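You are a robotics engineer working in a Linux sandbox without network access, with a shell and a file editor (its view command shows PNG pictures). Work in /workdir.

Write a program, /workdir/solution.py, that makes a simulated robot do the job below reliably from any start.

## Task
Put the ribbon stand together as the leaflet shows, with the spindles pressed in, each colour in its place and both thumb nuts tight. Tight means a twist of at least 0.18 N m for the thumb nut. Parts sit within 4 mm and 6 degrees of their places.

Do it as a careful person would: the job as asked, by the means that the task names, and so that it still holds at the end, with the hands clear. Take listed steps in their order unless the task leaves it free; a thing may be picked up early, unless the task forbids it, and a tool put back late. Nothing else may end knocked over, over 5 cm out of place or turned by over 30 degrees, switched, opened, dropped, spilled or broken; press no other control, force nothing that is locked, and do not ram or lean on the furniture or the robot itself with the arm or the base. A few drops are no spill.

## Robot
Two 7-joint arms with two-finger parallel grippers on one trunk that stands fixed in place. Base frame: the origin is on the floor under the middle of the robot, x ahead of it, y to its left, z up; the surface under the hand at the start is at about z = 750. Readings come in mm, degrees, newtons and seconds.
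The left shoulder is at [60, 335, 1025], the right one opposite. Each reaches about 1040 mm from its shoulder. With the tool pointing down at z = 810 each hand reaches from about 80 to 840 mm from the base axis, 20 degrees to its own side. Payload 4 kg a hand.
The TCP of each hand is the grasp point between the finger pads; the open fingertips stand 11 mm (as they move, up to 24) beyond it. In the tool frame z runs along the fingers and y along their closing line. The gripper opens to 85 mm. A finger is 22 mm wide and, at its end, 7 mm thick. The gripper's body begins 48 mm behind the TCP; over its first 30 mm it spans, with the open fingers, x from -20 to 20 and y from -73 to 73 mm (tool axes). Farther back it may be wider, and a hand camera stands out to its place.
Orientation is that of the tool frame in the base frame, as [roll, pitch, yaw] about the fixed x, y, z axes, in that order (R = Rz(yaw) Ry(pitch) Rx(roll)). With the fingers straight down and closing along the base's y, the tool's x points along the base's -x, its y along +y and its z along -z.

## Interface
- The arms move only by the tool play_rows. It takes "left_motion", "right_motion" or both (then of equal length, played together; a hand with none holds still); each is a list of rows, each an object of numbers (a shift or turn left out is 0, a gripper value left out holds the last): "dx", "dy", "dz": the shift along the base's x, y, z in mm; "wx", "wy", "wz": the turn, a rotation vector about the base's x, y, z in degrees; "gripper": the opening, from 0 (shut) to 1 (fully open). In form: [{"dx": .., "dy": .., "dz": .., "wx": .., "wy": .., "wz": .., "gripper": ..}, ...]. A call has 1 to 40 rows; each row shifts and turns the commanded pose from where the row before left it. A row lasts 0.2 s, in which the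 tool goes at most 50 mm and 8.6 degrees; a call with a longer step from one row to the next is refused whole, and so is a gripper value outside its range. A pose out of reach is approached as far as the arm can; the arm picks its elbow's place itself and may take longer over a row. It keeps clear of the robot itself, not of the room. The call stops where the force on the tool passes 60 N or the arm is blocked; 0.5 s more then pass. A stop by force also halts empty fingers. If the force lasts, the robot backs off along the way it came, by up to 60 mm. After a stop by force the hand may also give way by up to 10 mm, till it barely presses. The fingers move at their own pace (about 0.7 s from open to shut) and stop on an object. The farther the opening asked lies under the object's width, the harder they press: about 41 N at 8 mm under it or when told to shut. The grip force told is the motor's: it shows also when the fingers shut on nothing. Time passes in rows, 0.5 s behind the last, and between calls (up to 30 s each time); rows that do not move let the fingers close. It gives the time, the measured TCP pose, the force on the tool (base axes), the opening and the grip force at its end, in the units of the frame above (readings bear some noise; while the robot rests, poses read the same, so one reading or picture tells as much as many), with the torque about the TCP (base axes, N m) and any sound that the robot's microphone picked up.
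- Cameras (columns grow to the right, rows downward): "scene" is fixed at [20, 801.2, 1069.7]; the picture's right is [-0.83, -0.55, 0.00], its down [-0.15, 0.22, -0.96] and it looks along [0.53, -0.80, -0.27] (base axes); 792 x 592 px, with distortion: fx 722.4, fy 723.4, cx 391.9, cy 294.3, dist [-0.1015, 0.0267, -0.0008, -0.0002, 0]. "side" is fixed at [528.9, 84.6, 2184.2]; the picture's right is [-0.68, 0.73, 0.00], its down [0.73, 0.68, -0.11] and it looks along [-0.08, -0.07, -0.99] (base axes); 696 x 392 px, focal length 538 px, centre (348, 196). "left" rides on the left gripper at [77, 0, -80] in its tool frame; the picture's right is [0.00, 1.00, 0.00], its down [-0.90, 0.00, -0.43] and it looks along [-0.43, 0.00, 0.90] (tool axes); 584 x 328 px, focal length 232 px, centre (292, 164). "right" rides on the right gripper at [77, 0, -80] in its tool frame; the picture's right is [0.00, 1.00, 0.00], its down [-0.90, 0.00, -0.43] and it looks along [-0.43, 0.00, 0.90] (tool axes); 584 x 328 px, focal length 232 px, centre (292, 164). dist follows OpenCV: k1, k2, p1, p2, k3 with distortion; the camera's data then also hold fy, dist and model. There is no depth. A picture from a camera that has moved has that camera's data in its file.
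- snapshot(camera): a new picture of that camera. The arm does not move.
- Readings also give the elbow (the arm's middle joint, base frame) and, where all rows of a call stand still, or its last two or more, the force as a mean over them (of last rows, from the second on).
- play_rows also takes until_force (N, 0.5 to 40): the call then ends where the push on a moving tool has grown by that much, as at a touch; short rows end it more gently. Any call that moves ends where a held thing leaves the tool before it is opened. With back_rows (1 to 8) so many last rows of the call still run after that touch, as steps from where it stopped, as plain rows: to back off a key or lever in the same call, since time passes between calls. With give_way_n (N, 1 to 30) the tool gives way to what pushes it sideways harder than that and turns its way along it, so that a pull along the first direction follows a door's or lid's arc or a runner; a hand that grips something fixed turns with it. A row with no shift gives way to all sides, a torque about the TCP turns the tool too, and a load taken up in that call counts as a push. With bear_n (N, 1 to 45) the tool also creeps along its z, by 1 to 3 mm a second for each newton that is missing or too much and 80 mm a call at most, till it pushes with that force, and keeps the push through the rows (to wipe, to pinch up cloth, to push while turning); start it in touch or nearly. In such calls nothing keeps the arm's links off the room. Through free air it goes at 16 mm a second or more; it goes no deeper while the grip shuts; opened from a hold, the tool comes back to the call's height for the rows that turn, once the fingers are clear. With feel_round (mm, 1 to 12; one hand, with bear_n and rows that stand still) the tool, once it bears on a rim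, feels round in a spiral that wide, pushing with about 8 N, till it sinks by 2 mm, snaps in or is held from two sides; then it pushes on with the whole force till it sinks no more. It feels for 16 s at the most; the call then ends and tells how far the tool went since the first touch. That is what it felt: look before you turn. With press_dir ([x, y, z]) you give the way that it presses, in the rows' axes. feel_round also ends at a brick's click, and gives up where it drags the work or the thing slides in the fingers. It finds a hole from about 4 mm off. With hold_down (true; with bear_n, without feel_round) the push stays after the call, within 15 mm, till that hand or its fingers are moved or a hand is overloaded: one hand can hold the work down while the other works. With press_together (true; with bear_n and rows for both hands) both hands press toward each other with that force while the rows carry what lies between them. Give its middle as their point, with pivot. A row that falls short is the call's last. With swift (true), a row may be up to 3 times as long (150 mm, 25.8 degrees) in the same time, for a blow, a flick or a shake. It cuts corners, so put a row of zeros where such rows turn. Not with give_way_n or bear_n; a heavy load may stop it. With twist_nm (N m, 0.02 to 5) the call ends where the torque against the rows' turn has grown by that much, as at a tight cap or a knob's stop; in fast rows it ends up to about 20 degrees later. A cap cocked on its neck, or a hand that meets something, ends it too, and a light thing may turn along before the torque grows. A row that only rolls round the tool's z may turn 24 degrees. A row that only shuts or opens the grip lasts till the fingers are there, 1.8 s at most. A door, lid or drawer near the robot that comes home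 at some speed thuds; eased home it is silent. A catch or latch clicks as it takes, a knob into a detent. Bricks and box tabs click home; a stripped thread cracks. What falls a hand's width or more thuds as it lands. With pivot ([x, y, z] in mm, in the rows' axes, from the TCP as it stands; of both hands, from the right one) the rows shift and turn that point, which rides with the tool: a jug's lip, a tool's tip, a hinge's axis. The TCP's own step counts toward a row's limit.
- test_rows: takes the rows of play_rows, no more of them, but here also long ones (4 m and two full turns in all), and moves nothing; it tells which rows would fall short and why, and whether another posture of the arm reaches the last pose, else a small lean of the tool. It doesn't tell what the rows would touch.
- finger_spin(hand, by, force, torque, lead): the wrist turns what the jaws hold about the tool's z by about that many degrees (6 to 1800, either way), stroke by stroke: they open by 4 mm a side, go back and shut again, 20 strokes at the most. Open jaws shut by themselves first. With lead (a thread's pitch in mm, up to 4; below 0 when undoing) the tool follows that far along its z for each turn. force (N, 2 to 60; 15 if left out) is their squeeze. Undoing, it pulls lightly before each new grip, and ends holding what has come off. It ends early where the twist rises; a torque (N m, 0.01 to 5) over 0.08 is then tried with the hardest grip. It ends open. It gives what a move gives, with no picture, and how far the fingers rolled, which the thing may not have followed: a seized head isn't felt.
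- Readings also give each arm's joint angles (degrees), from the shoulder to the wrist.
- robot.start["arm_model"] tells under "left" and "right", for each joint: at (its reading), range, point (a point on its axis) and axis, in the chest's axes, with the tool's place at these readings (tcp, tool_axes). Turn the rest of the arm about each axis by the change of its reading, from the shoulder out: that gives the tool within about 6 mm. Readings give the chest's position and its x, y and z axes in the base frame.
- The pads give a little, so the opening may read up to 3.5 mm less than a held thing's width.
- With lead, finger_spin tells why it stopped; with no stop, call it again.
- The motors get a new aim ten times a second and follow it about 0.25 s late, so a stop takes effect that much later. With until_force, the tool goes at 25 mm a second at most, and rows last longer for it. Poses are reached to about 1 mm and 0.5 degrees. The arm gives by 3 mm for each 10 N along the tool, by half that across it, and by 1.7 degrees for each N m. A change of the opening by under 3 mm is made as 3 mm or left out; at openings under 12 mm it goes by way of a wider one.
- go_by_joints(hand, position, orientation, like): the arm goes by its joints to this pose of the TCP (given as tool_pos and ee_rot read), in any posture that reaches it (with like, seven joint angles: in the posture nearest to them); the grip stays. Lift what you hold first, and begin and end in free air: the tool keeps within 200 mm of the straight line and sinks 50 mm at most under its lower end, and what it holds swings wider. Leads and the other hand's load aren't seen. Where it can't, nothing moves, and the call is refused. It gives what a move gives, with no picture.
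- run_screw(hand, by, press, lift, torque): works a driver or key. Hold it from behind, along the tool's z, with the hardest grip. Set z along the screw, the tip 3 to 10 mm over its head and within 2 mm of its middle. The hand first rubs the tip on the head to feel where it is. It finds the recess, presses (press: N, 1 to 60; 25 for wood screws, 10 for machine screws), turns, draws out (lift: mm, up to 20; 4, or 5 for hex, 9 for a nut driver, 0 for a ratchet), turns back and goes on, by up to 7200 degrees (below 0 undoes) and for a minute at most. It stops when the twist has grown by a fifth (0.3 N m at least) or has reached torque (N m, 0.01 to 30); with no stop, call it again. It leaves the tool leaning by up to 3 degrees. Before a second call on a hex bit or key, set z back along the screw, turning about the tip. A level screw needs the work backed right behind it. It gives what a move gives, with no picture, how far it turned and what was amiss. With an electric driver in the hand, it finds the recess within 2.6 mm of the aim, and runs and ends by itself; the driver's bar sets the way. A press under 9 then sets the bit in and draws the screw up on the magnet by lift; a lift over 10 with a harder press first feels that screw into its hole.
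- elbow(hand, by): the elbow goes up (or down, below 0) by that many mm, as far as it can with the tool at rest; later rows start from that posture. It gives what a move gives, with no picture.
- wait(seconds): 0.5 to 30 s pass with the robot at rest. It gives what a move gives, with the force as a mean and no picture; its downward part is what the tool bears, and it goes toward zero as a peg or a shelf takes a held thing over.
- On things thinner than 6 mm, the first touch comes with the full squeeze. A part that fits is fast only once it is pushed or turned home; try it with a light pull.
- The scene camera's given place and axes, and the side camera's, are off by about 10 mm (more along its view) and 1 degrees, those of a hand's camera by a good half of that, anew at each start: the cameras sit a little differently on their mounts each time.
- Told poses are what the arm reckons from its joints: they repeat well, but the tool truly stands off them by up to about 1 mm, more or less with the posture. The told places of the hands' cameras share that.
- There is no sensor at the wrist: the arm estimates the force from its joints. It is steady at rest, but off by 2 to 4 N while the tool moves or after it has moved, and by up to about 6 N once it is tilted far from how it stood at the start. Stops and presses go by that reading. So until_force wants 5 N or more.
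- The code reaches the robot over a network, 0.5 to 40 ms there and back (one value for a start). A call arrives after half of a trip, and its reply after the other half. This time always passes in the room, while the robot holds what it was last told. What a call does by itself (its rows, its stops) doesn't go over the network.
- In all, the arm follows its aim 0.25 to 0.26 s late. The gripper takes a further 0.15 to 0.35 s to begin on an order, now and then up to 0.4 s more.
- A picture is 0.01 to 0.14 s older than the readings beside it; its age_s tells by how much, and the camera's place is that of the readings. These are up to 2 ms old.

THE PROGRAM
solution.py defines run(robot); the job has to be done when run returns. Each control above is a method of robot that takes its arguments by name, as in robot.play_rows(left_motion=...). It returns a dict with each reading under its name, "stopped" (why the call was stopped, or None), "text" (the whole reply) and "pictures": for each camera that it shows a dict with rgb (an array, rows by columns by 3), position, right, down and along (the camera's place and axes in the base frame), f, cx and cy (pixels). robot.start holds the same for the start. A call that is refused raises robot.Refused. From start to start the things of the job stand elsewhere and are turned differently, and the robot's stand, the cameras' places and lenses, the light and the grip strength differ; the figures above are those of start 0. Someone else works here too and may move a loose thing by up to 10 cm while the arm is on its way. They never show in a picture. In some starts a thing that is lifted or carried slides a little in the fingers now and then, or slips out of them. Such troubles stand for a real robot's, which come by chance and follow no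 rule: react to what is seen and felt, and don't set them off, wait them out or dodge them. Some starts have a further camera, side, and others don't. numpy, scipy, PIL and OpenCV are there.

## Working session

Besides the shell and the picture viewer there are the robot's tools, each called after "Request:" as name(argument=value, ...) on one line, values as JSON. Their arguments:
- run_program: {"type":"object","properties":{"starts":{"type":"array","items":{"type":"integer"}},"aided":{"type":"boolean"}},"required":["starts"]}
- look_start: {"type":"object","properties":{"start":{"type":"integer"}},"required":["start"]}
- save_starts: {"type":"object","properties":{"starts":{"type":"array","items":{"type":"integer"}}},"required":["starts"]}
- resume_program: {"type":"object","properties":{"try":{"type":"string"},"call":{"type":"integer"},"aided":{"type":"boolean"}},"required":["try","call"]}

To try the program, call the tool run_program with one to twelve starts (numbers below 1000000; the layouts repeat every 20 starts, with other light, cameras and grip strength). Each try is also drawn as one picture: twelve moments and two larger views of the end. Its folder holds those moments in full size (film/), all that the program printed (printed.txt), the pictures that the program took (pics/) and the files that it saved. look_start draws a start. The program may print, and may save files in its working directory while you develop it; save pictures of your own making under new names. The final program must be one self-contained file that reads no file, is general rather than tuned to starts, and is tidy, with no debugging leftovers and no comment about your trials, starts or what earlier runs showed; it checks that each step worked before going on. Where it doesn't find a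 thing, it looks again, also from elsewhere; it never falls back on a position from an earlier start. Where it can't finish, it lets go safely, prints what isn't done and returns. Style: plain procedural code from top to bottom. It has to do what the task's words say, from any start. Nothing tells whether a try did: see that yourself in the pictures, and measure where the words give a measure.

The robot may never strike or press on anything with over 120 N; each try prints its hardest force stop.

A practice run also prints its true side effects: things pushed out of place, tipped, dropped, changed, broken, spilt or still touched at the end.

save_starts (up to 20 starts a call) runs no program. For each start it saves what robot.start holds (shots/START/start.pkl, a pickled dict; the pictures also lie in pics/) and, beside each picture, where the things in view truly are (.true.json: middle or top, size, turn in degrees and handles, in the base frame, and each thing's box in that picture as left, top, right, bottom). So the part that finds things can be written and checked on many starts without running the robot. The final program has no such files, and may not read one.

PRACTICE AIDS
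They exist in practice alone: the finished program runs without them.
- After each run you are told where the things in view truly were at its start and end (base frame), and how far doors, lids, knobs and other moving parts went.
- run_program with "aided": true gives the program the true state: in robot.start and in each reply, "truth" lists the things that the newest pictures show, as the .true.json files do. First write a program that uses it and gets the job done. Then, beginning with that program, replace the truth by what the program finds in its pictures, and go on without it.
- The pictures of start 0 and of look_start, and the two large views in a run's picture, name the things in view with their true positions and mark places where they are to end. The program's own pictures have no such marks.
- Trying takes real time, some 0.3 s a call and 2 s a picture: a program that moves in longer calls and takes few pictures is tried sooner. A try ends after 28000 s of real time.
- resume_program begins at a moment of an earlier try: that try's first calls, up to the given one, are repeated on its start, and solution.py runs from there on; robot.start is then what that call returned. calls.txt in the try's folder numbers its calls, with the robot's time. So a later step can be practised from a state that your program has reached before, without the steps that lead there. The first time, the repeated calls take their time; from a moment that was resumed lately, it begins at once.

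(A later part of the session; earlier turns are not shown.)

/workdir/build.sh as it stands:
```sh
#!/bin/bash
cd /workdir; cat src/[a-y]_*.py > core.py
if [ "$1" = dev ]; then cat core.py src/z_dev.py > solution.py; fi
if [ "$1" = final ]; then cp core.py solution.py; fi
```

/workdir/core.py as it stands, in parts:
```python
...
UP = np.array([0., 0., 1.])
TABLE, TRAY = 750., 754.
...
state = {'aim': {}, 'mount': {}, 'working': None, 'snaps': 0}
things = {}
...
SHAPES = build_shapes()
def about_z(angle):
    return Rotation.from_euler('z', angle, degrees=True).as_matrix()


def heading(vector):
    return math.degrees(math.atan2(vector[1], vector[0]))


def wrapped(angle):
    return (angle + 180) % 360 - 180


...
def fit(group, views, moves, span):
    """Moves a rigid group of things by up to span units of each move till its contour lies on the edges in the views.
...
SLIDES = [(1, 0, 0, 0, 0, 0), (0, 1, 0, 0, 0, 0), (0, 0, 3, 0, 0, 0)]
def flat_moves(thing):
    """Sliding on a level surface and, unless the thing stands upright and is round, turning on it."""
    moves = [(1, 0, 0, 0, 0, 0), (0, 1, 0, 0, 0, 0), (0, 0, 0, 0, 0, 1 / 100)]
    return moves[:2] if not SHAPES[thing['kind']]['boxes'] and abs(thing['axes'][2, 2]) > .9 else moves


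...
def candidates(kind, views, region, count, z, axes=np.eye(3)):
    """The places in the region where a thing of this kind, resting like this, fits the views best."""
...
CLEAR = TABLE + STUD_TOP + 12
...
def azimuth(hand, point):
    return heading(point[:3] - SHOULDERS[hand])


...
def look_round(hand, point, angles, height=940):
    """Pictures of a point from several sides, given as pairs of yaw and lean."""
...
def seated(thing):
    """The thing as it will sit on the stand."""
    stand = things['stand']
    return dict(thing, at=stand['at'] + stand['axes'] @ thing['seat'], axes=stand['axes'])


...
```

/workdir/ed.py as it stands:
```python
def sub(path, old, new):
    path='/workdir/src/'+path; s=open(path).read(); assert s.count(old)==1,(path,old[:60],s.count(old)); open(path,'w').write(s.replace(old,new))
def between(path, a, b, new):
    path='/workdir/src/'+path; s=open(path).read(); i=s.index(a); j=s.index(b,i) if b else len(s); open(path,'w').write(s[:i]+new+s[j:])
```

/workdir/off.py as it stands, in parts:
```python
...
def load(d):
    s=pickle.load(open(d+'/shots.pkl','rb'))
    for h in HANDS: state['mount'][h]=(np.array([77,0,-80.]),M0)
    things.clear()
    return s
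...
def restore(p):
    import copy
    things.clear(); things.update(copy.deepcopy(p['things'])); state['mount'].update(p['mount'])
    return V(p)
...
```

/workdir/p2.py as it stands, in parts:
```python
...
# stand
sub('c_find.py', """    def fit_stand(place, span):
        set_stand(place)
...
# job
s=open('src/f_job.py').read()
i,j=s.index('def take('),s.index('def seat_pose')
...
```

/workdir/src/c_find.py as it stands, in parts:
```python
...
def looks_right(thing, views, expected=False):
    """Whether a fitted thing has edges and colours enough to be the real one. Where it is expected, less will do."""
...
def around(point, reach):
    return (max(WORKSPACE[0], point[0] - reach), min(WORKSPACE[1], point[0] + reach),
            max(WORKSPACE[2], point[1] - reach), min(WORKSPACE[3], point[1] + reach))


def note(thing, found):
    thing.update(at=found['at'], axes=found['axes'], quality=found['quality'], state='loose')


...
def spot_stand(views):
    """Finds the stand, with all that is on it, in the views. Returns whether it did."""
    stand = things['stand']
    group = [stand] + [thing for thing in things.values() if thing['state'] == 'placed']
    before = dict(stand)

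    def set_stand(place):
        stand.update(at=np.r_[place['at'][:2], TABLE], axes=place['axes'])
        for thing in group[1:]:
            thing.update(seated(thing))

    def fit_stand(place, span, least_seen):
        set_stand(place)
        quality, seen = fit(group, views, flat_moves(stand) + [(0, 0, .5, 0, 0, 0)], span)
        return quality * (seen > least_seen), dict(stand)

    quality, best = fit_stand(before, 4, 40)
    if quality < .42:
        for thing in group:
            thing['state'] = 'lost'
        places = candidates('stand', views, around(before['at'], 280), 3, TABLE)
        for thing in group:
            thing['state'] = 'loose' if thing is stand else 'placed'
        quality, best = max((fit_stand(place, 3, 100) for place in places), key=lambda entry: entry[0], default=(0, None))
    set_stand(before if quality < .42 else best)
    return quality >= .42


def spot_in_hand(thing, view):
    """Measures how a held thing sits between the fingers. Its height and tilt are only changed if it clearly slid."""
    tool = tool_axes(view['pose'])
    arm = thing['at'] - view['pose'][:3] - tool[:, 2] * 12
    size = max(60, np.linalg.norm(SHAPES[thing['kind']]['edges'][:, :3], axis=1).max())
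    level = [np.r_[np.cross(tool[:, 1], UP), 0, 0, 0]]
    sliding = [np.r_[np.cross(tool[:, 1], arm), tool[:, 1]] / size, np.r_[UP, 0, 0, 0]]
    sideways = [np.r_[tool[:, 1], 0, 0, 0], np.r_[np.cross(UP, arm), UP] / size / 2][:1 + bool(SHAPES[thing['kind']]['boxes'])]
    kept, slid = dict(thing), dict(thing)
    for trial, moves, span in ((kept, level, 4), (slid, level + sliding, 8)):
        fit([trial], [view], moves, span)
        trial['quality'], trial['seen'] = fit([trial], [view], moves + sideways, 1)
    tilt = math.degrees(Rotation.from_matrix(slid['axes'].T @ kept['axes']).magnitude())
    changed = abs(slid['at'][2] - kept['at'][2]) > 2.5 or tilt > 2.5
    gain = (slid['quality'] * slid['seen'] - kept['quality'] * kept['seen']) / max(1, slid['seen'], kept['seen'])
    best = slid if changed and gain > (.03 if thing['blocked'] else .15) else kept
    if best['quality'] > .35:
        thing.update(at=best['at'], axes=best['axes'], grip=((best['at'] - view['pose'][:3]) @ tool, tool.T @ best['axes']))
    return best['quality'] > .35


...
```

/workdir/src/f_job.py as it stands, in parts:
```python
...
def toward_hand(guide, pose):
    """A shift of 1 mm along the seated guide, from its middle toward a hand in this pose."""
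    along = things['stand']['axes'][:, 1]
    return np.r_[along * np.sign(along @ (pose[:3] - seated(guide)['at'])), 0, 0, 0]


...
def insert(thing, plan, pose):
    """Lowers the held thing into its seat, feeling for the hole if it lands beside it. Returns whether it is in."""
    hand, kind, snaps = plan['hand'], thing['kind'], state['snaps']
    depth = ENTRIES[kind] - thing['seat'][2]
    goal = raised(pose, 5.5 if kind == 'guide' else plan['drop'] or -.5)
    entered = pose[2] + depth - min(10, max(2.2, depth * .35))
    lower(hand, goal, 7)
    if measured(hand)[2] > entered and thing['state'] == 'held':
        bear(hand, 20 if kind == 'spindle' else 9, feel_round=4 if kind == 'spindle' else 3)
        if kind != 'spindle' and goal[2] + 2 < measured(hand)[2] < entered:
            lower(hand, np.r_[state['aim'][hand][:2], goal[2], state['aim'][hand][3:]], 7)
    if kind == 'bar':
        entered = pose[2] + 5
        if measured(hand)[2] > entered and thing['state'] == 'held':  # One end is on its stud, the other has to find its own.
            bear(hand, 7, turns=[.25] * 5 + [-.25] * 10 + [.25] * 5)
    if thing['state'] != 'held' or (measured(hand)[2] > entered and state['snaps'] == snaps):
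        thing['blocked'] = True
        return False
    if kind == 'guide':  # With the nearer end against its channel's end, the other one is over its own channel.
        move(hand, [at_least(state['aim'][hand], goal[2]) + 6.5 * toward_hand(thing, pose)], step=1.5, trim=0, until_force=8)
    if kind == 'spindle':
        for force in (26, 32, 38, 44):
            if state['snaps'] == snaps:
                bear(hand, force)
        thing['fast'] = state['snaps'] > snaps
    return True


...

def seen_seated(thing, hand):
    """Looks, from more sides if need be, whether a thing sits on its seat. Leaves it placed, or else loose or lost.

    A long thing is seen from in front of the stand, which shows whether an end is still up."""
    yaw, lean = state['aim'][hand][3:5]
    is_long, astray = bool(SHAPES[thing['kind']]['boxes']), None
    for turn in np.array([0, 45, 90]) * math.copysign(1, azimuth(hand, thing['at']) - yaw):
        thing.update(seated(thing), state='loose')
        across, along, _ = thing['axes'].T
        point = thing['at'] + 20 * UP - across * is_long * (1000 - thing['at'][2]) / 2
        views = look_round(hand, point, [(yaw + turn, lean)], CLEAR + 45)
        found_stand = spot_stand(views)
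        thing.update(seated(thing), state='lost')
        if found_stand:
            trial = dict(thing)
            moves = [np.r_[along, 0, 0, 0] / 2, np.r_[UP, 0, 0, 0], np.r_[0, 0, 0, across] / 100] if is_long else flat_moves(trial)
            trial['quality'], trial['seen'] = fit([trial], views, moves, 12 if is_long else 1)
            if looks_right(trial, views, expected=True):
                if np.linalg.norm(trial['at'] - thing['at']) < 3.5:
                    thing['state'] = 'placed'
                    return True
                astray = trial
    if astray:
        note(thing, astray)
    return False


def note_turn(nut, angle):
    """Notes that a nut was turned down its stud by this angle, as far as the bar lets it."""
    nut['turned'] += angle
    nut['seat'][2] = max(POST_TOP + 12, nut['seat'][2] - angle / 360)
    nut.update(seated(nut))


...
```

```bash
cd /workdir && cat > p3.py <<'E'
from ed import *
between('c_find.py', "    def fit_stand(", "def spot_in_hand", '''    def fit_stand(place, span, least_seen):
        set_stand(place)
        quality, seen = fit(group, views, slides + flat_moves(stand)[2:], span)
        return quality * (seen > least_seen), seen, dict(stand)

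    quality, seen, best = fit_stand(before, 4, 40)
    turn = wrapped(heading(best['axes'][:, 0]) - heading(before['axes'][:, 0]))
    if quality < .42:
        for thing in group:
            thing['state'] = 'lost'
        places = candidates('stand', views, around(before['at'], 280), 3, TABLE)
        for thing in group:
            thing['state'] = 'loose' if thing is stand else 'placed'
        quality, seen, best = max((fit_stand(place, 3, 100) for place in places), key=lambda entry: entry[0], default=(0, 0, None))
    elif abs(turn) < 2.5:  # The less a picture shows of the stand, the less it tells about a small turn.
        set_stand(dict(best, axes=about_z(-turn / (1 + (seen / 400) ** 2)) @ best['axes']))
        fit(group, views, slides, 1)
        best = dict(stand)
    set_stand(before if quality < .42 else best)
    return quality >= .42


''')
sub('c_find.py', "    before = dict(stand)\n", "    before, slides = dict(stand), SLIDES[:2] + [(0, 0, .5, 0, 0, 0)]\n")
between('f_job.py', "def seen_seated(", "def note_turn", '''def fit_near_seat(thing, views):
    """A copy of the thing, moved from its seat onto the edges in the views. A long one may also have an end up."""
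    trial = seated(thing)
    across, along, _ = trial['axes'].T
    if SHAPES[thing['kind']]['boxes']:
        fit([trial], views, [np.r_[along, 0, 0, 0], np.r_[UP, 0, 0, 0] * .8, np.r_[0, 0, 0, across] / 130], 14)
    trial['quality'], trial['seen'] = fit([trial], views, flat_moves(trial), 1)
    return trial


def seen_seated(thing, hand):
    """Looks, from more sides if need be, whether a thing sits on its seat. Leaves it placed, or else loose or lost."""
    (yaw, lean), views, trial = state['aim'][hand][3:5], [], None
    for yaw in yaw + np.array([0, 45, 90]) * math.copysign(1, azimuth(hand, thing['at']) - yaw):
        thing.update(seated(thing), state='loose')
        point, side = thing['at'] + 20 * UP, about_z(yaw)[:, 1]
        if SHAPES[thing['kind']]['boxes']:  # Only a slanting view shows whether an end is up.
            point -= side * (side @ thing['axes'][:, 0]) * (1000 - thing['at'][2]) / 2
        view = look_round(hand, point, [(yaw, lean)], CLEAR + 45)
        views += view * spot_stand(view)
        thing.update(seated(thing), state='lost')
        trial = fit_near_seat(thing, views)
        if looks_right(trial, views, expected=True) and np.linalg.norm(trial['at'] - thing['at']) < 3.5:
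            thing['state'] = 'placed'
            return True
    if looks_right(trial, views, expected=True):
        note(thing, trial)
    return False


''')
sub('f_job.py', "+ 6.5 * toward_hand(thing, pose)], step=1.5, trim=0, until_force=8)", "+ 10 * toward_hand(thing, pose)], step=2, trim=0, until_force=9)")
sub('f_job.py', "turns=[.25] * 5 + [-.25] * 10 + [.25] * 5", "turns=[.3] * 6 + [-.3] * 12 + [.3] * 6")
E
python p3.py && ./build.sh && cat > t44.py <<'E'
from off import *
import sys
for d in sorted(glob.glob('runs/016_*')):
    s=load(d); log=open(d+'/log.txt').read().split('\n')
    out=[]; i=0
    while i<len(s):
        p=s[i]
        who=[n for n in('guide','bar') if p['things'][n]['state']=='loose' and p['tag']=='look_round' and np.linalg.norm(p['things'][n]['at']-p['things']['stand']['at']-p['things']['stand']['axes']@p['things'][n]['seat'])<.01] if 'at' in p['things']['stand'] and 'at' in p['things']['guide'] and 'at' in p['things']['bar'] else []
        if who and s[i-1]['tag']=='line_up':
            v=restore(p); t=things[who[0]]; ok=spot_stand([v]); t.update(seated(t),state='lost'); t0=time.time()
            tr=fit_near_seat(t,[v]); T=[x for x in p['truth'] if who[0] in x['name']][0]
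            h=20 if who[0]=='guide' else 6
            e=(tr['at']+h*tr['axes'][:,2]-T['centre'])@t['axes']
            out.append(f"{who[0][0]} d{np.linalg.norm(tr['at']-t['at']):.1f} t{np.degrees(np.arccos(min(1,tr['axes'][2,2]))):.1f}/{T['tilt']} e{e[1]:.0f},{e[2]:.0f} q{tr['quality']:.2f}{'' if looks_right(tr,[v],True) else ' NO'}")
        i+=1
    print(d[-2:],' | '.join(out))
E
python t44.py
```

```text
61 g d0.7 t0.4/0 e-0,0 q0.73 | g d1.5 t0.4/0 e-0,1 q0.71 | g d0.6 t0.4/0 e-0,0 q0.74 | g d0.2 t0.3/0 e-0,-1 q0.75 | g d11.0 t3.9/4 e-1,-0 q0.72 | g d0.5 t0.2/0 e0,-0 q0.76 | b d0.1 t0.3/0 e-2,-0 q0.89 | b d1.9 t0.7/0 e0,-2 q0.87 | b d0.5 t0.0/0 e-0,-1 q0.87 | b d1.8 t0.0/0 e1,-1 q0.90
62 g d0.5 t0.0/0 e0,-0 q0.74 | g d0.7 t0.1/0 e-0,0 q0.73 | g d7.7 t3.5/4 e0,-1 q0.74 | g d1.2 t0.1/0 e0,1 q0.70 | g d1.4 t0.1/0 e0,1 q0.70 | g d12.2 t3.9/4 e0,1 q0.68 | g d1.3 t0.1/0 e-0,1 q0.70 | b d0.8 t0.3/0 e-0,-1 q0.95 | b d0.5 t0.2/0 e-1,-0 q0.94 | b d0.5 t0.4/0 e-1,-0 q0.85 | b d1.5 t0.3/0 e-1,-1 q0.94
64 g d1.9 t0.2/0 e0,1 q0.59 | g d1.6 t0.1/0 e-0,1 q0.60 | g d1.4 t0.0/0 e-0,1 q0.60 | g d1.0 t0.2/0 e0,1 q0.61 | g d11.8 t3.9/4 e0,1 q0.57 | g d1.4 t0.2/0 e0,1 q0.63 | b d0.3 t0.3/0 e0,0 q0.85 | b d0.1 t0.9/0 e0,-0 q0.76 | b d1.9 t0.2/0 e-0,1 q0.81 | b d1.4 t0.4/0 e-1,1 q0.81
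67 g d1.0 t0.1/0 e1,-2 q0.79 | g d0.6 t0.1/0 e2,-0 q0.78 | g d0.4 t0.0/0 e1,-0 q0.77 | g d0.5 t0.1/0 e2,-0 q0.79 | g d12.1 t3.9/4 e1,1 q0.66 | g d11.0 t3.9/4 e1,-0 q0.71 | g d1.1 t0.1/0 e2,0 q0.74 | b d1.3 t0.7/0 e0,-1 q0.86 | b d1.8 t0.5/0 e1,-2 q0.91 | b d0.4 t0.1/0 e1,-0 q0.90 | b d2.4 t0.1/0 e2,-2 q0.86
72 g d1.5 t0.3/0 e-0,-2 q0.81 | g d1.3 t0.3/0 e-1,0 q0.71 | g d9.1 t3.7/4 e-2,1 q0.65 | g d1.4 t0.2/0 e-1,1 q0.67 | g d1.6 t0.2/0 e-2,1 q0.70 | g d14.2 t3.6/4 e24,0 q0.35 NO | b d2.1 t0.7/0 e-2,2 q0.88 | b d0.9 t0.2/0 e-2,1 q0.93 | b d0.7 t0.3/0 e-2,0 q0.87 | b d1.4 t0.4/0 e-1,-1 q0.91
73 g d1.0 t0.0/0 e-1,-1 q0.74 | g d2.1 t0.2/0 e1,1 q0.67 | g d9.0 t3.6/4 e0,1 q0.64 | g d2.2 t0.4/0 e1,1 q0.65 | g d1.8 t0.1/0 e0,1 q0.67 | g d17.2 t2.1/4 e-1,3 q0.62 | b d0.7 t0.3/0 e1,-0 q0.88 | b d0.5 t0.5/0 e0,0 q0.83 | b d1.0 t0.5/0 e0,-1 q0.89 | b d0.3 t0.1/0 e1,0 q0.90
```

```bash
cd /workdir && python - <<'E'
from ed import *
sub('f_job.py', "[np.r_[along, 0, 0, 0], np.r_[UP", "[np.r_[along, 0, 0, 0] * 1.3, np.r_[UP")
sub('f_job.py', "thing['at']) < 3.5:", "thing['at']) < 4:")
E
./build.sh dev && python -c "import solution"
```

```text
(no output)
```

Request:
run_program(starts=[101,103,104,110,111,112,113,114,115,117,118,119])

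```text
start 101: the program ran to its end; ended at 74 s after 27 calls; force stops 0; side effects: none; picture: runs/017_start101/film.png
truly, at the start (base frame, mm): ribbon stand base middle [562.0, 48.0, 818.0], turned -164.0 degrees; white ribbon spool middle [462.0, 409.0, 775.0], turned -90.0 degrees; red ribbon spool middle [375.0, -345.0, 764.0], turned -90.0 degrees; pink ribbon spool middle [380.0, 453.0, 764.0], turned -90.0 degrees; yellow ribbon spool middle [457.0, -300.0, 768.0], turned -90.0 degrees; green ribbon spool middle [380.0, 277.0, 768.0], turned -90.0 degrees; purple ribbon spool middle [374.0, -169.0, 768.0], turned -90.0 degrees; black ribbon spool middle [380.0, 365.0, 764.0], turned -90.0 degrees; orange ribbon spool middle [456.0, -212.0, 764.0], turned -90.0 degrees; blue ribbon spool middle [375.0, -257.0, 764.0], turned -90.0 degrees; brown ribbon spool middle [462.0, 321.0, 764.0], turned -90.0 degrees; ribbon guide middle [533.0, -256.0, 774.0], turned -90.0 degrees; top bar middle [375.0, 50.0, 756.0], turned -90.0 degrees; spindle middle [530.0, 455.0, 813.0], turned -90.0 degrees; spindle middle [530.0, 400.0, 813.0], turned -90.0 degrees; spindle middle [530.0, 345.0, 813.0], turned -90.0 degrees
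truly, at the end (base frame, mm): ribbon stand base middle [562.0, 48.0, 818.0], turned -164.0 degrees; white ribbon spool middle [462.0, 409.0, 775.0], turned -90.0 degrees; red ribbon spool middle [375.0, -345.0, 764.0], turned -90.0 degrees; pink ribbon spool middle [380.0, 453.0, 764.0], turned -90.0 degrees; yellow ribbon spool middle [457.0, -300.0, 768.0], turned -90.0 degrees; green ribbon spool middle [380.0, 277.0, 768.0], turned -90.0 degrees; purple ribbon spool middle [374.0, -169.0, 768.0], turned -90.0 degrees; black ribbon spool middle [380.0, 365.0, 764.0], turned -90.0 degrees; orange ribbon spool middle [456.0, -212.0, 764.0], turned -90.0 degrees; blue ribbon spool middle [375.0, -257.0, 764.0], turned -90.0 degrees; brown ribbon spool middle [462.0, 321.0, 764.0], turned -90.0 degrees; ribbon guide middle [533.0, -256.0, 774.0], turned -90.0 degrees; top bar middle [375.0, 50.0, 756.0], turned -90.0 degrees; spindle middle [530.0, 455.0, 813.0], turned -90.0 degrees; spindle middle [530.0, 400.0, 813.0], turned -90.0 degrees; spindle middle [530.0, 345.0, 813.0], turned -90.0 degrees
Not done: spindle 1, spindle 2, spindle 3, white, yellow, black, red, green, orange, pink, purple, blue, brown, guide, bar, nut 1, nut 2
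clock 74.5 pictures 12

start 103: the program ran to its end; ended at 104 s after 44 calls; force stops 0; side effects: none; picture: runs/017_start103/film.png
truly, at the start (base frame, mm): ribbon stand base middle [565.0, 0.0, 818.0], turned -90.0 degrees; white ribbon spool middle [532.0, 396.0, 775.0], turned 93.0 degrees; red ribbon spool middle [420.0, -397.0, 764.0], turned -93.0 degrees; pink ribbon spool middle [435.0, 401.0, 764.0], turned -90.0 degrees; yellow ribbon spool middle [519.0, -376.0, 768.0], turned 62.0 degrees; green ribbon spool middle [434.0, 225.0, 768.0], turned -90.0 degrees; purple ribbon spool middle [428.0, -221.0, 768.0], turned -93.0 degrees; black ribbon spool middle [434.0, 313.0, 764.0], turned -90.0 degrees; orange ribbon spool middle [508.0, -269.0, 764.0], turned -93.0 degrees; blue ribbon spool middle [424.0, -309.0, 764.0], turned -93.0 degrees; brown ribbon spool middle [516.0, 269.0, 764.0], turned -90.0 degrees; ribbon guide middle [582.0, -316.0, 774.0], turned -93.0 degrees; top bar middle [410.0, 15.0, 756.0], turned -88.0 degrees; spindle middle [585.0, 402.0, 813.0], turned -90.0 degrees; spindle middle [585.0, 347.0, 813.0], turned -90.0 degrees; spindle middle [584.0, 292.0, 813.0], turned -90.0 degrees
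truly, at the end (base frame, mm): ribbon stand base middle [565.0, 0.0, 818.0], turned -90.0 degrees; white ribbon spool middle [532.0, 396.0, 775.0], turned 93.0 degrees; red ribbon spool middle [420.0, -397.0, 764.0], turned -93.0 degrees; pink ribbon spool middle [435.0, 401.0, 764.0], turned -90.0 degrees; yellow ribbon spool middle [519.0, -376.0, 768.0], turned 62.0 degrees; green ribbon spool middle [434.0, 225.0, 768.0], turned -90.0 degrees; purple ribbon spool middle [428.0, -221.0, 768.0], turned -93.0 degrees; black ribbon spool middle [434.0, 313.0, 764.0], turned -90.0 degrees; orange ribbon spool middle [508.0, -269.0, 764.0], turned -93.0 degrees; blue ribbon spool middle [424.0, -309.0, 764.0], turned -93.0 degrees; brown ribbon spool middle [516.0, 269.0, 764.0], turned -90.0 degrees; ribbon guide middle [582.0, -316.0, 774.0], turned -93.0 degrees; top bar middle [410.0, 15.0, 756.0], turned -88.0 degrees; spindle middle [585.0, 402.0, 813.0], turned -90.0 degrees; spindle middle [585.0, 347.0, 813.0], turned -90.0 degrees; spindle middle [584.0, 292.0, 813.0], turned -90.0 degrees
Not done: spindle 1, spindle 2, spindle 3, white, yellow, black, red, green, orange, pink, purple, blue, brown, guide, bar, nut 1, nut 2
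clock 103.6 pictures 20

start 104: the program ran to its end; ended at 922 s after 358 calls; force stops 0; side effects: none; picture: runs/017_start104/film.png
truly, at the start (base frame, mm): ribbon stand base middle [542.0, 127.0, 818.0], turned 1.0 degrees; white ribbon spool middle [419.0, 556.0, 775.0], turned 64.0 degrees; red ribbon spool middle [330.0, -253.0, 764.0], turned -90.0 degrees; pink ribbon spool middle [339.0, 559.0, 764.0], turned -92.0 degrees; yellow ribbon spool middle [430.0, -249.0, 768.0], turned -45.0 degrees; green ribbon spool middle [332.0, 383.0, 768.0], turned -92.0 degrees; purple ribbon spool middle [330.0, -77.0, 768.0], turned -90.0 degrees; black ribbon spool middle [336.0, 471.0, 764.0], turned -92.0 degrees; orange ribbon spool middle [412.0, -121.0, 764.0], turned -90.0 degrees; blue ribbon spool middle [330.0, -165.0, 764.0], turned -90.0 degrees; brown ribbon spool middle [416.0, 424.0, 764.0], turned -92.0 degrees; ribbon guide middle [488.0, -165.0, 774.0], turned -90.0 degrees; top bar middle [321.0, 138.0, 756.0], turned -84.0 degrees; spindle middle [489.0, 555.0, 813.0], turned -92.0 degrees; spindle middle [487.0, 501.0, 813.0], turned -92.0 degrees; spindle middle [485.0, 446.0, 813.0], turned -92.0 degrees
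truly, at the end (base frame, mm): ribbon stand base middle [542.0, 127.0, 818.0], turned 1.0 degrees; white ribbon spool middle [460.0, 144.0, 795.0], turned 63.0 degrees; red ribbon spool middle [458.0, 144.0, 827.0], turned -89.0 degrees; pink ribbon spool middle [459.0, 145.0, 848.0], turned -94.0 degrees; yellow ribbon spool middle [540.0, 145.0, 788.0], turned -47.0 degrees; green ribbon spool middle [541.0, 145.0, 816.0], turned -92.0 degrees; purple ribbon spool middle [542.0, 145.0, 844.0], turned -87.0 degrees; black ribbon spool middle [623.0, 146.0, 785.0], turned -105.0 degrees; orange ribbon spool middle [623.0, 146.0, 806.0], turned -87.0 degrees; blue ribbon spool middle [624.0, 146.0, 827.0], turned -87.0 degrees; brown ribbon spool middle [624.0, 146.0, 848.0], turned -93.0 degrees; ribbon guide middle [542.0, 86.0, 791.0], turned 1.0 degrees; top bar middle [541.0, 145.0, 871.0], turned 0.0 degrees; spindle middle [541.0, 145.0, 817.0], turned -110.0 degrees; spindle middle [623.0, 146.0, 817.0], turned -93.0 degrees; spindle middle [459.0, 144.0, 817.0], turned -92.0 degrees
The ribbon stand is put together.
clock 922.2 pictures 87

start 110: the program ran to its end; ended at 972 s after 374 calls; force stops 0; side effects: none; picture: runs/017_start110/film.png
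truly, at the start (base frame, mm): ribbon stand base middle [615.0, 100.0, 818.0], turned -90.0 degrees; white ribbon spool middle [562.0, 459.0, 775.0], turned -90.0 degrees; red ribbon spool middle [473.0, -309.0, 764.0], turned -92.0 degrees; pink ribbon spool middle [480.0, 503.0, 764.0], turned -90.0 degrees; yellow ribbon spool middle [556.0, -267.0, 768.0], turned -92.0 degrees; green ribbon spool middle [480.0, 327.0, 768.0], turned -90.0 degrees; purple ribbon spool middle [478.0, -133.0, 768.0], turned -92.0 degrees; black ribbon spool middle [480.0, 415.0, 764.0], turned -90.0 degrees; orange ribbon spool middle [559.0, -179.0, 764.0], turned -92.0 degrees; blue ribbon spool middle [476.0, -221.0, 764.0], turned -92.0 degrees; brown ribbon spool middle [562.0, 371.0, 764.0], turned -90.0 degrees; ribbon guide middle [634.0, -225.0, 774.0], turned -92.0 degrees; top bar middle [457.0, 110.0, 756.0], turned -92.0 degrees; spindle middle [630.0, 505.0, 813.0], turned -90.0 degrees; spindle middle [630.0, 450.0, 813.0], turned -90.0 degrees; spindle middle [630.0, 395.0, 813.0], turned -90.0 degrees
truly, at the end (base frame, mm): ribbon stand base middle [615.0, 100.0, 818.0], turned -90.0 degrees; white ribbon spool middle [634.0, 183.0, 795.0], turned -128.0 degrees; red ribbon spool middle [633.0, 181.0, 827.0], turned -86.0 degrees; pink ribbon spool middle [633.0, 182.0, 848.0], turned -87.0 degrees; yellow ribbon spool middle [633.0, 100.0, 788.0], turned -87.0 degrees; green ribbon spool middle [634.0, 100.0, 816.0], turned -95.0 degrees; purple ribbon spool middle [634.0, 100.0, 844.0], turned -90.0 degrees; black ribbon spool middle [633.0, 18.0, 785.0], turned -113.0 degrees; orange ribbon spool middle [633.0, 17.0, 806.0], turned -77.0 degrees;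 blue ribbon spool middle [633.0, 17.0, 827.0], turned -83.0 degrees; brown ribbon spool middle [633.0, 18.0, 848.0], turned -107.0 degrees; ribbon guide middle [573.0, 100.0, 791.0], turned -90.0 degrees; top bar middle [634.0, 100.0, 871.0], turned -90.0 degrees; spindle middle [633.0, 182.0, 817.0], turned -90.0 degrees; spindle middle [633.0, 18.0, 817.0], turned -99.0 degrees; spindle middle [633.0, 100.0, 817.0], turned -86.0 degrees
The ribbon stand is put together.
clock 971.7 pictures 91

start 111: the program ran to its end; ended at 1167 s after 633 calls; force stops 0; side effects: none; picture: runs/017_start111/film.png
truly, at the start (base frame, mm): ribbon stand base middle [678.0, 13.0, 818.0], turned -177.0 degrees; white ribbon spool middle [562.0, 359.0, 775.0], turned -90.0 degrees; red ribbon spool middle [480.0, -403.0, 764.0], turned -90.0 degrees; pink ribbon spool middle [480.0, 403.0, 764.0], turned -90.0 degrees; yellow ribbon spool middle [562.0, -359.0, 768.0], turned -90.0 degrees; green ribbon spool middle [480.0, 227.0, 768.0], turned -90.0 degrees; purple ribbon spool middle [480.0, -227.0, 768.0], turned -90.0 degrees; black ribbon spool middle [480.0, 315.0, 764.0], turned -90.0 degrees; orange ribbon spool middle [562.0, -271.0, 764.0], turned -90.0 degrees; blue ribbon spool middle [480.0, -315.0, 764.0], turned -90.0 degrees; brown ribbon spool middle [562.0, 271.0, 764.0], turned -90.0 degrees; ribbon guide middle [638.0, -315.0, 774.0], turned -90.0 degrees; top bar middle [461.0, 5.0, 756.0], turned -91.0 degrees; spindle middle [630.0, 405.0, 813.0], turned -90.0 degrees; spindle middle [630.0, 350.0, 813.0], turned -90.0 degrees; spindle middle [630.0, 295.0, 813.0], turned -90.0 degrees
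truly, at the end (base frame, mm): ribbon stand base middle [678.0, 14.0, 818.0], turned -177.0 degrees; white ribbon spool middle [760.0, -1.0, 795.0], turned -96.0 degrees; red ribbon spool middle [760.0, -1.0, 827.0], turned -87.0 degrees; pink ribbon spool middle [760.0, -1.0, 848.0], turned -92.0 degrees; yellow ribbon spool middle [678.0, -5.0, 788.0], turned -88.0 degrees; green ribbon spool middle [678.0, -5.0, 816.0], turned -98.0 degrees; purple ribbon spool middle [678.0, -5.0, 844.0], turned -92.0 degrees; black ribbon spool middle [597.0, -9.0, 785.0], turned -84.0 degrees; orange ribbon spool middle [596.0, -9.0, 806.0], turned -88.0 degrees; blue ribbon spool middle [596.0, -9.0, 827.0], turned -87.0 degrees; brown ribbon spool middle [596.0, -9.0, 848.0], turned -92.0 degrees; ribbon guide middle [675.0, 55.0, 791.0], turned -177.0 degrees; top bar middle [680.0, -5.0, 871.0], turned -177.0 degrees; spindle middle [679.0, -4.0, 817.0], turned -94.0 degrees; spindle middle [761.0, 0.0, 817.0], turned -37.0 degrees; spindle middle [597.0, -9.0, 817.0], turned -94.0 degrees
The ribbon stand is put together.
clock 1166.7 pictures 100

start 112: the program ran to its end; ended at 230 s after 132 calls; force stops 0; side effects: none; picture: runs/017_start112/film.png
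truly, at the start (base frame, mm): ribbon stand base middle [665.0, 150.0, 818.0], turned -90.0 degrees; white ribbon spool middle [612.0, 509.0, 775.0], turned -90.0 degrees; red ribbon spool middle [525.0, -261.0, 764.0], turned -90.0 degrees; pink ribbon spool middle [530.0, 553.0, 764.0], turned -90.0 degrees; yellow ribbon spool middle [603.0, -251.0, 768.0], turned -11.0 degrees; green ribbon spool middle [530.0, 377.0, 768.0], turned -90.0 degrees; purple ribbon spool middle [525.0, -85.0, 768.0], turned -90.0 degrees; black ribbon spool middle [539.0, 481.0, 764.0], turned -87.0 degrees; orange ribbon spool middle [607.0, -129.0, 764.0], turned -90.0 degrees; blue ribbon spool middle [525.0, -173.0, 764.0], turned -90.0 degrees; brown ribbon spool middle [612.0, 421.0, 764.0], turned -90.0 degrees; ribbon guide middle [683.0, -173.0, 774.0], turned -90.0 degrees; top bar middle [519.0, 137.0, 756.0], turned -91.0 degrees; spindle middle [680.0, 555.0, 813.0], turned -90.0 degrees; spindle middle [680.0, 500.0, 813.0], turned -90.0 degrees; spindle middle [680.0, 445.0, 813.0], turned -90.0 degrees
truly, at the end (base frame, mm): ribbon stand base middle [665.0, 150.0, 818.0], turned -90.0 degrees; white ribbon spool middle [612.0, 509.0, 775.0], turned -90.0 degrees; red ribbon spool middle [525.0, -261.0, 764.0], turned -90.0 degrees; pink ribbon spool middle [530.0, 553.0, 764.0], turned -90.0 degrees; yellow ribbon spool middle [603.0, -251.0, 768.0], turned -11.0 degrees; green ribbon spool middle [530.0, 377.0, 768.0], turned -90.0 degrees; purple ribbon spool middle [525.0, -85.0, 768.0], turned -90.0 degrees; black ribbon spool middle [539.0, 481.0, 764.0], turned -87.0 degrees; orange ribbon spool middle [607.0, -129.0, 764.0], turned -90.0 degrees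; blue ribbon spool middle [525.0, -173.0, 764.0], turned -90.0 degrees; brown ribbon spool middle [612.0, 421.0, 764.0], turned -90.0 degrees; ribbon guide middle [683.0, -173.0, 774.0], turned -90.0 degrees; top bar middle [519.0, 137.0, 756.0], turned -91.0 degrees; spindle middle [610.0, 155.0, 777.0], turned -94.0 degrees; spindle middle [683.0, 232.0, 817.0], turned -86.0 degrees; spindle middle [680.0, 445.0, 813.0], turned -90.0 degrees
Not done: spindle 2, spindle 3, white, yellow, black, red, green, orange, pink, purple, blue, brown, guide, bar, nut 1, nut 2
clock 229.6 pictures 53

start 113: the program ran to its end; ended at 1169 s after 661 calls; force stops 0; side effects: none; picture: runs/017_start113/film.png
truly, at the start (base frame, mm): ribbon stand base middle [685.0, 37.0, 818.0], turned 168.0 degrees; white ribbon spool middle [562.0, 409.0, 775.0], turned -90.0 degrees; red ribbon spool middle [480.0, -353.0, 764.0], turned -90.0 degrees; pink ribbon spool middle [480.0, 453.0, 764.0], turned -90.0 degrees; yellow ribbon spool middle [560.0, -351.0, 768.0], turned 113.0 degrees; green ribbon spool middle [480.0, 277.0, 768.0], turned -90.0 degrees; purple ribbon spool middle [480.0, -177.0, 768.0], turned -90.0 degrees; black ribbon spool middle [480.0, 365.0, 764.0], turned -90.0 degrees; orange ribbon spool middle [562.0, -221.0, 764.0], turned -90.0 degrees; blue ribbon spool middle [480.0, -265.0, 764.0], turned -90.0 degrees; brown ribbon spool middle [562.0, 321.0, 764.0], turned -90.0 degrees; ribbon guide middle [638.0, -265.0, 774.0], turned -90.0 degrees; top bar middle [463.0, 34.0, 756.0], turned -89.0 degrees; spindle middle [630.0, 455.0, 813.0], turned -90.0 degrees; spindle middle [630.0, 400.0, 813.0], turned -90.0 degrees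; spindle middle [630.0, 345.0, 813.0], turned -90.0 degrees
truly, at the end (base frame, mm): ribbon stand base middle [683.0, 37.0, 818.0], turned 168.0 degrees; white ribbon spool middle [760.0, 3.0, 795.0], turned -113.0 degrees; red ribbon spool middle [760.0, 2.0, 827.0], turned -88.0 degrees; pink ribbon spool middle [760.0, 2.0, 848.0], turned -91.0 degrees; yellow ribbon spool middle [679.0, 19.0, 788.0], turned 113.0 degrees; green ribbon spool middle [679.0, 19.0, 816.0], turned -92.0 degrees; purple ribbon spool middle [679.0, 19.0, 844.0], turned -90.0 degrees; black ribbon spool middle [599.0, 36.0, 785.0], turned -92.0 degrees; orange ribbon spool middle [598.0, 36.0, 806.0], turned -91.0 degrees; blue ribbon spool middle [599.0, 35.0, 827.0], turned -89.0 degrees; brown ribbon spool middle [599.0, 35.0, 848.0], turned -93.0 degrees; ribbon guide middle [691.0, 78.0, 791.0], turned 168.0 degrees; top bar middle [680.0, 18.0, 871.0], turned -12.0 degrees; spindle middle [599.0, 36.0, 817.0], turned -88.0 degrees; spindle middle [759.0, 3.0, 817.0], turned -41.0 degrees; spindle middle [679.0, 19.0, 817.0], turned -83.0 degrees
The ribbon stand is put together.
clock 1169.5 pictures 91

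start 114: the program ran to its end; ended at 172 s after 102 calls; force stops 0; side effects: none; picture: runs/017_start114/film.png
truly, at the start (base frame, mm): ribbon stand base middle [665.0, 50.0, 818.0], turned -90.0 degrees; white ribbon spool middle [625.0, 455.0, 775.0], turned -174.0 degrees; red ribbon spool middle [530.0, -353.0, 764.0], turned -90.0 degrees; pink ribbon spool middle [537.0, 449.0, 764.0], turned -89.0 degrees; yellow ribbon spool middle [635.0, -331.0, 768.0], turned -2.0 degrees; green ribbon spool middle [540.0, 273.0, 768.0], turned -89.0 degrees; purple ribbon spool middle [530.0, -177.0, 768.0], turned -90.0 degrees; black ribbon spool middle [538.0, 361.0, 764.0], turned -89.0 degrees; orange ribbon spool middle [612.0, -221.0, 764.0], turned -90.0 degrees; blue ribbon spool middle [530.0, -265.0, 764.0], turned -90.0 degrees; brown ribbon spool middle [621.0, 318.0, 764.0], turned -89.0 degrees; ribbon guide middle [688.0, -265.0, 774.0], turned -90.0 degrees; top bar middle [511.0, 36.0, 756.0], turned -90.0 degrees; spindle middle [687.0, 453.0, 813.0], turned -89.0 degrees; spindle middle [688.0, 398.0, 813.0], turned -89.0 degrees; spindle middle [689.0, 343.0, 813.0], turned -89.0 degrees
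truly, at the end (base frame, mm): ribbon stand base middle [665.0, 50.0, 818.0], turned -90.0 degrees; white ribbon spool middle [625.0, 455.0, 775.0], turned -174.0 degrees; red ribbon spool middle [530.0, -353.0, 764.0], turned -90.0 degrees; pink ribbon spool middle [537.0, 449.0, 764.0], turned -89.0 degrees; yellow ribbon spool middle [635.0, -331.0, 768.0], turned -2.0 degrees; green ribbon spool middle [540.0, 273.0, 768.0], turned -89.0 degrees; purple ribbon spool middle [530.0, -177.0, 768.0], turned -90.0 degrees; black ribbon spool middle [538.0, 361.0, 764.0], turned -89.0 degrees; orange ribbon spool middle [612.0, -221.0, 764.0], turned -90.0 degrees; blue ribbon spool middle [530.0, -265.0, 764.0], turned -90.0 degrees; brown ribbon spool middle [621.0, 318.0, 764.0], turned -89.0 degrees; ribbon guide middle [688.0, -265.0, 774.0], turned -90.0 degrees; top bar middle [511.0, 36.0, 756.0], turned -90.0 degrees; spindle middle [687.0, 453.0, 813.0], turned -89.0 degrees; spindle middle [688.0, 398.0, 813.0], turned -89.0 degrees; spindle middle [736.0, 297.0, 763.0], turned -76.0 degrees
Not done: spindle 1, spindle 2, spindle 3, white, yellow, black, red, green, orange, pink, purple, blue, brown, guide, bar, nut 1, nut 2
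clock 172.4 pictures 30

start 115: the program ran to its end; ended at 964 s after 371 calls; force stops 0; side effects: none; picture: runs/017_start115/film.png
truly, at the start (base frame, mm): ribbon stand base middle [615.0, 0.0, 818.0], turned -90.0 degrees; white ribbon spool middle [566.0, 360.0, 775.0], turned -92.0 degrees; red ribbon spool middle [480.0, -403.0, 764.0], turned -90.0 degrees; pink ribbon spool middle [486.0, 407.0, 764.0], turned -92.0 degrees; yellow ribbon spool middle [573.0, -366.0, 768.0], turned 71.0 degrees; green ribbon spool middle [479.0, 232.0, 768.0], turned -92.0 degrees; purple ribbon spool middle [480.0, -227.0, 768.0], turned -90.0 degrees; black ribbon spool middle [482.0, 319.0, 764.0], turned -92.0 degrees; orange ribbon spool middle [562.0, -271.0, 764.0], turned -90.0 degrees; blue ribbon spool middle [480.0, -315.0, 764.0], turned -90.0 degrees; brown ribbon spool middle [562.0, 272.0, 764.0], turned -92.0 degrees; ribbon guide middle [638.0, -315.0, 774.0], turned -90.0 degrees; top bar middle [457.0, 8.0, 756.0], turned 81.0 degrees; spindle middle [636.0, 403.0, 813.0], turned -92.0 degrees; spindle middle [634.0, 348.0, 813.0], turned -92.0 degrees; spindle middle [631.0, 293.0, 813.0], turned -92.0 degrees
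truly, at the end (base frame, mm): ribbon stand base middle [615.0, 0.0, 818.0], turned -90.0 degrees; white ribbon spool middle [633.0, 82.0, 795.0], turned -120.0 degrees; red ribbon spool middle [632.0, 82.0, 827.0], turned -68.0 degrees; pink ribbon spool middle [632.0, 82.0, 848.0], turned -110.0 degrees; yellow ribbon spool middle [632.0, 0.0, 788.0], turned 74.0 degrees; green ribbon spool middle [632.0, -1.0, 816.0], turned -93.0 degrees; purple ribbon spool middle [633.0, -1.0, 844.0], turned -90.0 degrees; black ribbon spool middle [633.0, -82.0, 785.0], turned -101.0 degrees; orange ribbon spool middle [632.0, -83.0, 806.0], turned -82.0 degrees; blue ribbon spool middle [632.0, -83.0, 827.0], turned -77.0 degrees; brown ribbon spool middle [632.0, -82.0, 848.0], turned -97.0 degrees; ribbon guide middle [573.0, -1.0, 791.0], turned -90.0 degrees; top bar middle [633.0, -1.0, 871.0], turned 90.0 degrees; spindle middle [633.0, 82.0, 817.0], turned -99.0 degrees; spindle middle [633.0, 0.0, 817.0], turned -92.0 degrees; spindle middle [633.0, -82.0, 817.0], turned -93.0 degrees
The ribbon stand is put together.
clock 964.2 pictures 89

start 117: the program ran to its end; ended at 1009 s after 406 calls; force stops 0; side effects: none; picture: runs/017_start117/film.png
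truly, at the start (base frame, mm): ribbon stand base middle [565.0, 100.0, 818.0], turned -90.0 degrees; white ribbon spool middle [512.0, 459.0, 775.0], turned -90.0 degrees; red ribbon spool middle [430.0, -303.0, 764.0], turned -90.0 degrees; pink ribbon spool middle [430.0, 503.0, 764.0], turned -90.0 degrees; yellow ribbon spool middle [509.0, -285.0, 768.0], turned -173.0 degrees; green ribbon spool middle [430.0, 327.0, 768.0], turned -90.0 degrees; purple ribbon spool middle [430.0, -127.0, 768.0], turned -90.0 degrees; black ribbon spool middle [430.0, 415.0, 764.0], turned -90.0 degrees; orange ribbon spool middle [512.0, -171.0, 764.0], turned -90.0 degrees; blue ribbon spool middle [430.0, -215.0, 764.0], turned -90.0 degrees; brown ribbon spool middle [512.0, 371.0, 764.0], turned -90.0 degrees; ribbon guide middle [588.0, -215.0, 774.0], turned -90.0 degrees; top bar middle [430.0, 82.0, 756.0], turned -89.0 degrees; spindle middle [580.0, 505.0, 813.0], turned -90.0 degrees; spindle middle [580.0, 450.0, 813.0], turned -90.0 degrees; spindle middle [580.0, 395.0, 813.0], turned -90.0 degrees
truly, at the end (base frame, mm): ribbon stand base middle [565.0, 100.0, 818.0], turned -90.0 degrees; white ribbon spool middle [583.0, 183.0, 795.0], turned -124.0 degrees; red ribbon spool middle [582.0, 182.0, 827.0], turned -90.0 degrees; pink ribbon spool middle [582.0, 182.0, 848.0], turned -91.0 degrees; yellow ribbon spool middle [583.0, 99.0, 788.0], turned -171.0 degrees; green ribbon spool middle [583.0, 101.0, 816.0], turned -97.0 degrees; purple ribbon spool middle [583.0, 101.0, 844.0], turned -87.0 degrees; black ribbon spool middle [583.0, 19.0, 785.0], turned -118.0 degrees; orange ribbon spool middle [583.0, 17.0, 806.0], turned -85.0 degrees;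 blue ribbon spool middle [583.0, 18.0, 827.0], turned -89.0 degrees; brown ribbon spool middle [583.0, 19.0, 848.0], turned -110.0 degrees; ribbon guide middle [523.0, 99.0, 791.0], turned -90.0 degrees; top bar middle [583.0, 99.0, 871.0], turned -90.0 degrees; spindle middle [583.0, 100.0, 817.0], turned -92.0 degrees; spindle middle [583.0, 18.0, 817.0], turned -110.0 degrees; spindle middle [583.0, 182.0, 817.0], turned -96.0 degrees
The ribbon stand is put together.
clock 1008.8 pictures 108

start 118: the program ran to its end; ended at 937 s after 358 calls; force stops 0; side effects: none; picture: runs/017_start118/film.png
truly, at the start (base frame, mm): ribbon stand base middle [565.0, 0.0, 818.0], turned -90.0 degrees; white ribbon spool middle [513.0, 380.0, 775.0], turned 41.0 degrees; red ribbon spool middle [430.0, -403.0, 764.0], turned -90.0 degrees; pink ribbon spool middle [430.0, 403.0, 764.0], turned -90.0 degrees; yellow ribbon spool middle [518.0, -387.0, 768.0], turned 173.0 degrees; green ribbon spool middle [430.0, 227.0, 768.0], turned -90.0 degrees; purple ribbon spool middle [430.0, -227.0, 768.0], turned -90.0 degrees; black ribbon spool middle [430.0, 315.0, 764.0], turned -90.0 degrees; orange ribbon spool middle [512.0, -271.0, 764.0], turned -90.0 degrees; blue ribbon spool middle [430.0, -315.0, 764.0], turned -90.0 degrees; brown ribbon spool middle [512.0, 271.0, 764.0], turned -90.0 degrees; ribbon guide middle [588.0, -315.0, 774.0], turned -90.0 degrees; top bar middle [431.0, -18.0, 756.0], turned -93.0 degrees; spindle middle [580.0, 405.0, 813.0], turned -90.0 degrees; spindle middle [580.0, 350.0, 813.0], turned -90.0 degrees; spindle middle [580.0, 295.0, 813.0], turned -90.0 degrees
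truly, at the end (base frame, mm): ribbon stand base middle [565.0, 0.0, 818.0], turned -90.0 degrees; white ribbon spool middle [583.0, 82.0, 795.0], turned 19.0 degrees; red ribbon spool middle [583.0, 81.0, 827.0], turned -56.0 degrees; pink ribbon spool middle [583.0, 81.0, 848.0], turned -110.0 degrees; yellow ribbon spool middle [583.0, -1.0, 788.0], turned 175.0 degrees; green ribbon spool middle [583.0, 0.0, 816.0], turned -91.0 degrees; purple ribbon spool middle [583.0, -1.0, 844.0], turned -89.0 degrees; black ribbon spool middle [583.0, -82.0, 785.0], turned -108.0 degrees; orange ribbon spool middle [583.0, -83.0, 806.0], turned -82.0 degrees; blue ribbon spool middle [583.0, -83.0, 827.0], turned -75.0 degrees; brown ribbon spool middle [583.0, -83.0, 848.0], turned -97.0 degrees; ribbon guide middle [523.0, 0.0, 791.0], turned -90.0 degrees; top bar middle [583.0, -1.0, 871.0], turned -90.0 degrees; spindle middle [583.0, 82.0, 817.0], turned -92.0 degrees; spindle middle [583.0, 0.0, 817.0], turned -93.0 degrees; spindle middle [583.0, -82.0, 817.0], turned -92.0 degrees
The ribbon stand is put together.
clock 937.5 pictures 85

start 119: the program ran to its end; ended at 922 s after 351 calls; force stops 0; side effects: none; picture: runs/017_start119/film.png
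truly, at the start (base frame, mm): ribbon stand base middle [615.0, 150.0, 818.0], turned -90.0 degrees; white ribbon spool middle [575.0, 564.0, 775.0], turned -84.0 degrees; red ribbon spool middle [480.0, -253.0, 764.0], turned -90.0 degrees; pink ribbon spool middle [480.0, 553.0, 764.0], turned -90.0 degrees; yellow ribbon spool middle [572.0, -242.0, 768.0], turned 141.0 degrees; green ribbon spool middle [480.0, 377.0, 768.0], turned -90.0 degrees; purple ribbon spool middle [480.0, -77.0, 768.0], turned -90.0 degrees; black ribbon spool middle [480.0, 465.0, 764.0], turned -90.0 degrees; orange ribbon spool middle [562.0, -121.0, 764.0], turned -90.0 degrees; blue ribbon spool middle [480.0, -165.0, 764.0], turned -90.0 degrees; brown ribbon spool middle [562.0, 421.0, 764.0], turned -90.0 degrees; ribbon guide middle [638.0, -165.0, 774.0], turned -90.0 degrees; top bar middle [471.0, 147.0, 756.0], turned -86.0 degrees; spindle middle [630.0, 555.0, 813.0], turned -90.0 degrees; spindle middle [630.0, 500.0, 813.0], turned -90.0 degrees; spindle middle [630.0, 445.0, 813.0], turned -90.0 degrees
truly, at the end (base frame, mm): ribbon stand base middle [615.0, 150.0, 818.0], turned -90.0 degrees; white ribbon spool middle [633.0, 231.0, 795.0], turned -81.0 degrees; red ribbon spool middle [633.0, 232.0, 827.0], turned -94.0 degrees; pink ribbon spool middle [634.0, 232.0, 848.0], turned -88.0 degrees; yellow ribbon spool middle [633.0, 149.0, 788.0], turned 139.0 degrees; green ribbon spool middle [633.0, 151.0, 816.0], turned -98.0 degrees; purple ribbon spool middle [633.0, 150.0, 844.0], turned -87.0 degrees; black ribbon spool middle [633.0, 68.0, 785.0], turned -108.0 degrees; orange ribbon spool middle [633.0, 67.0, 806.0], turned -91.0 degrees; blue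 ribbon spool middle [633.0, 68.0, 827.0], turned -89.0 degrees; brown ribbon spool middle [633.0, 68.0, 848.0], turned -109.0 degrees; ribbon guide middle [573.0, 150.0, 791.0], turned -90.0 degrees; top bar middle [634.0, 150.0, 871.0], turned -90.0 degrees; spindle middle [633.0, 150.0, 817.0], turned -90.0 degrees; spindle middle [633.0, 232.0, 817.0], turned -84.0 degrees; spindle middle [633.0, 68.0, 817.0], turned -102.0 degrees
The ribbon stand is put together.
clock 922.1 pictures 85
```

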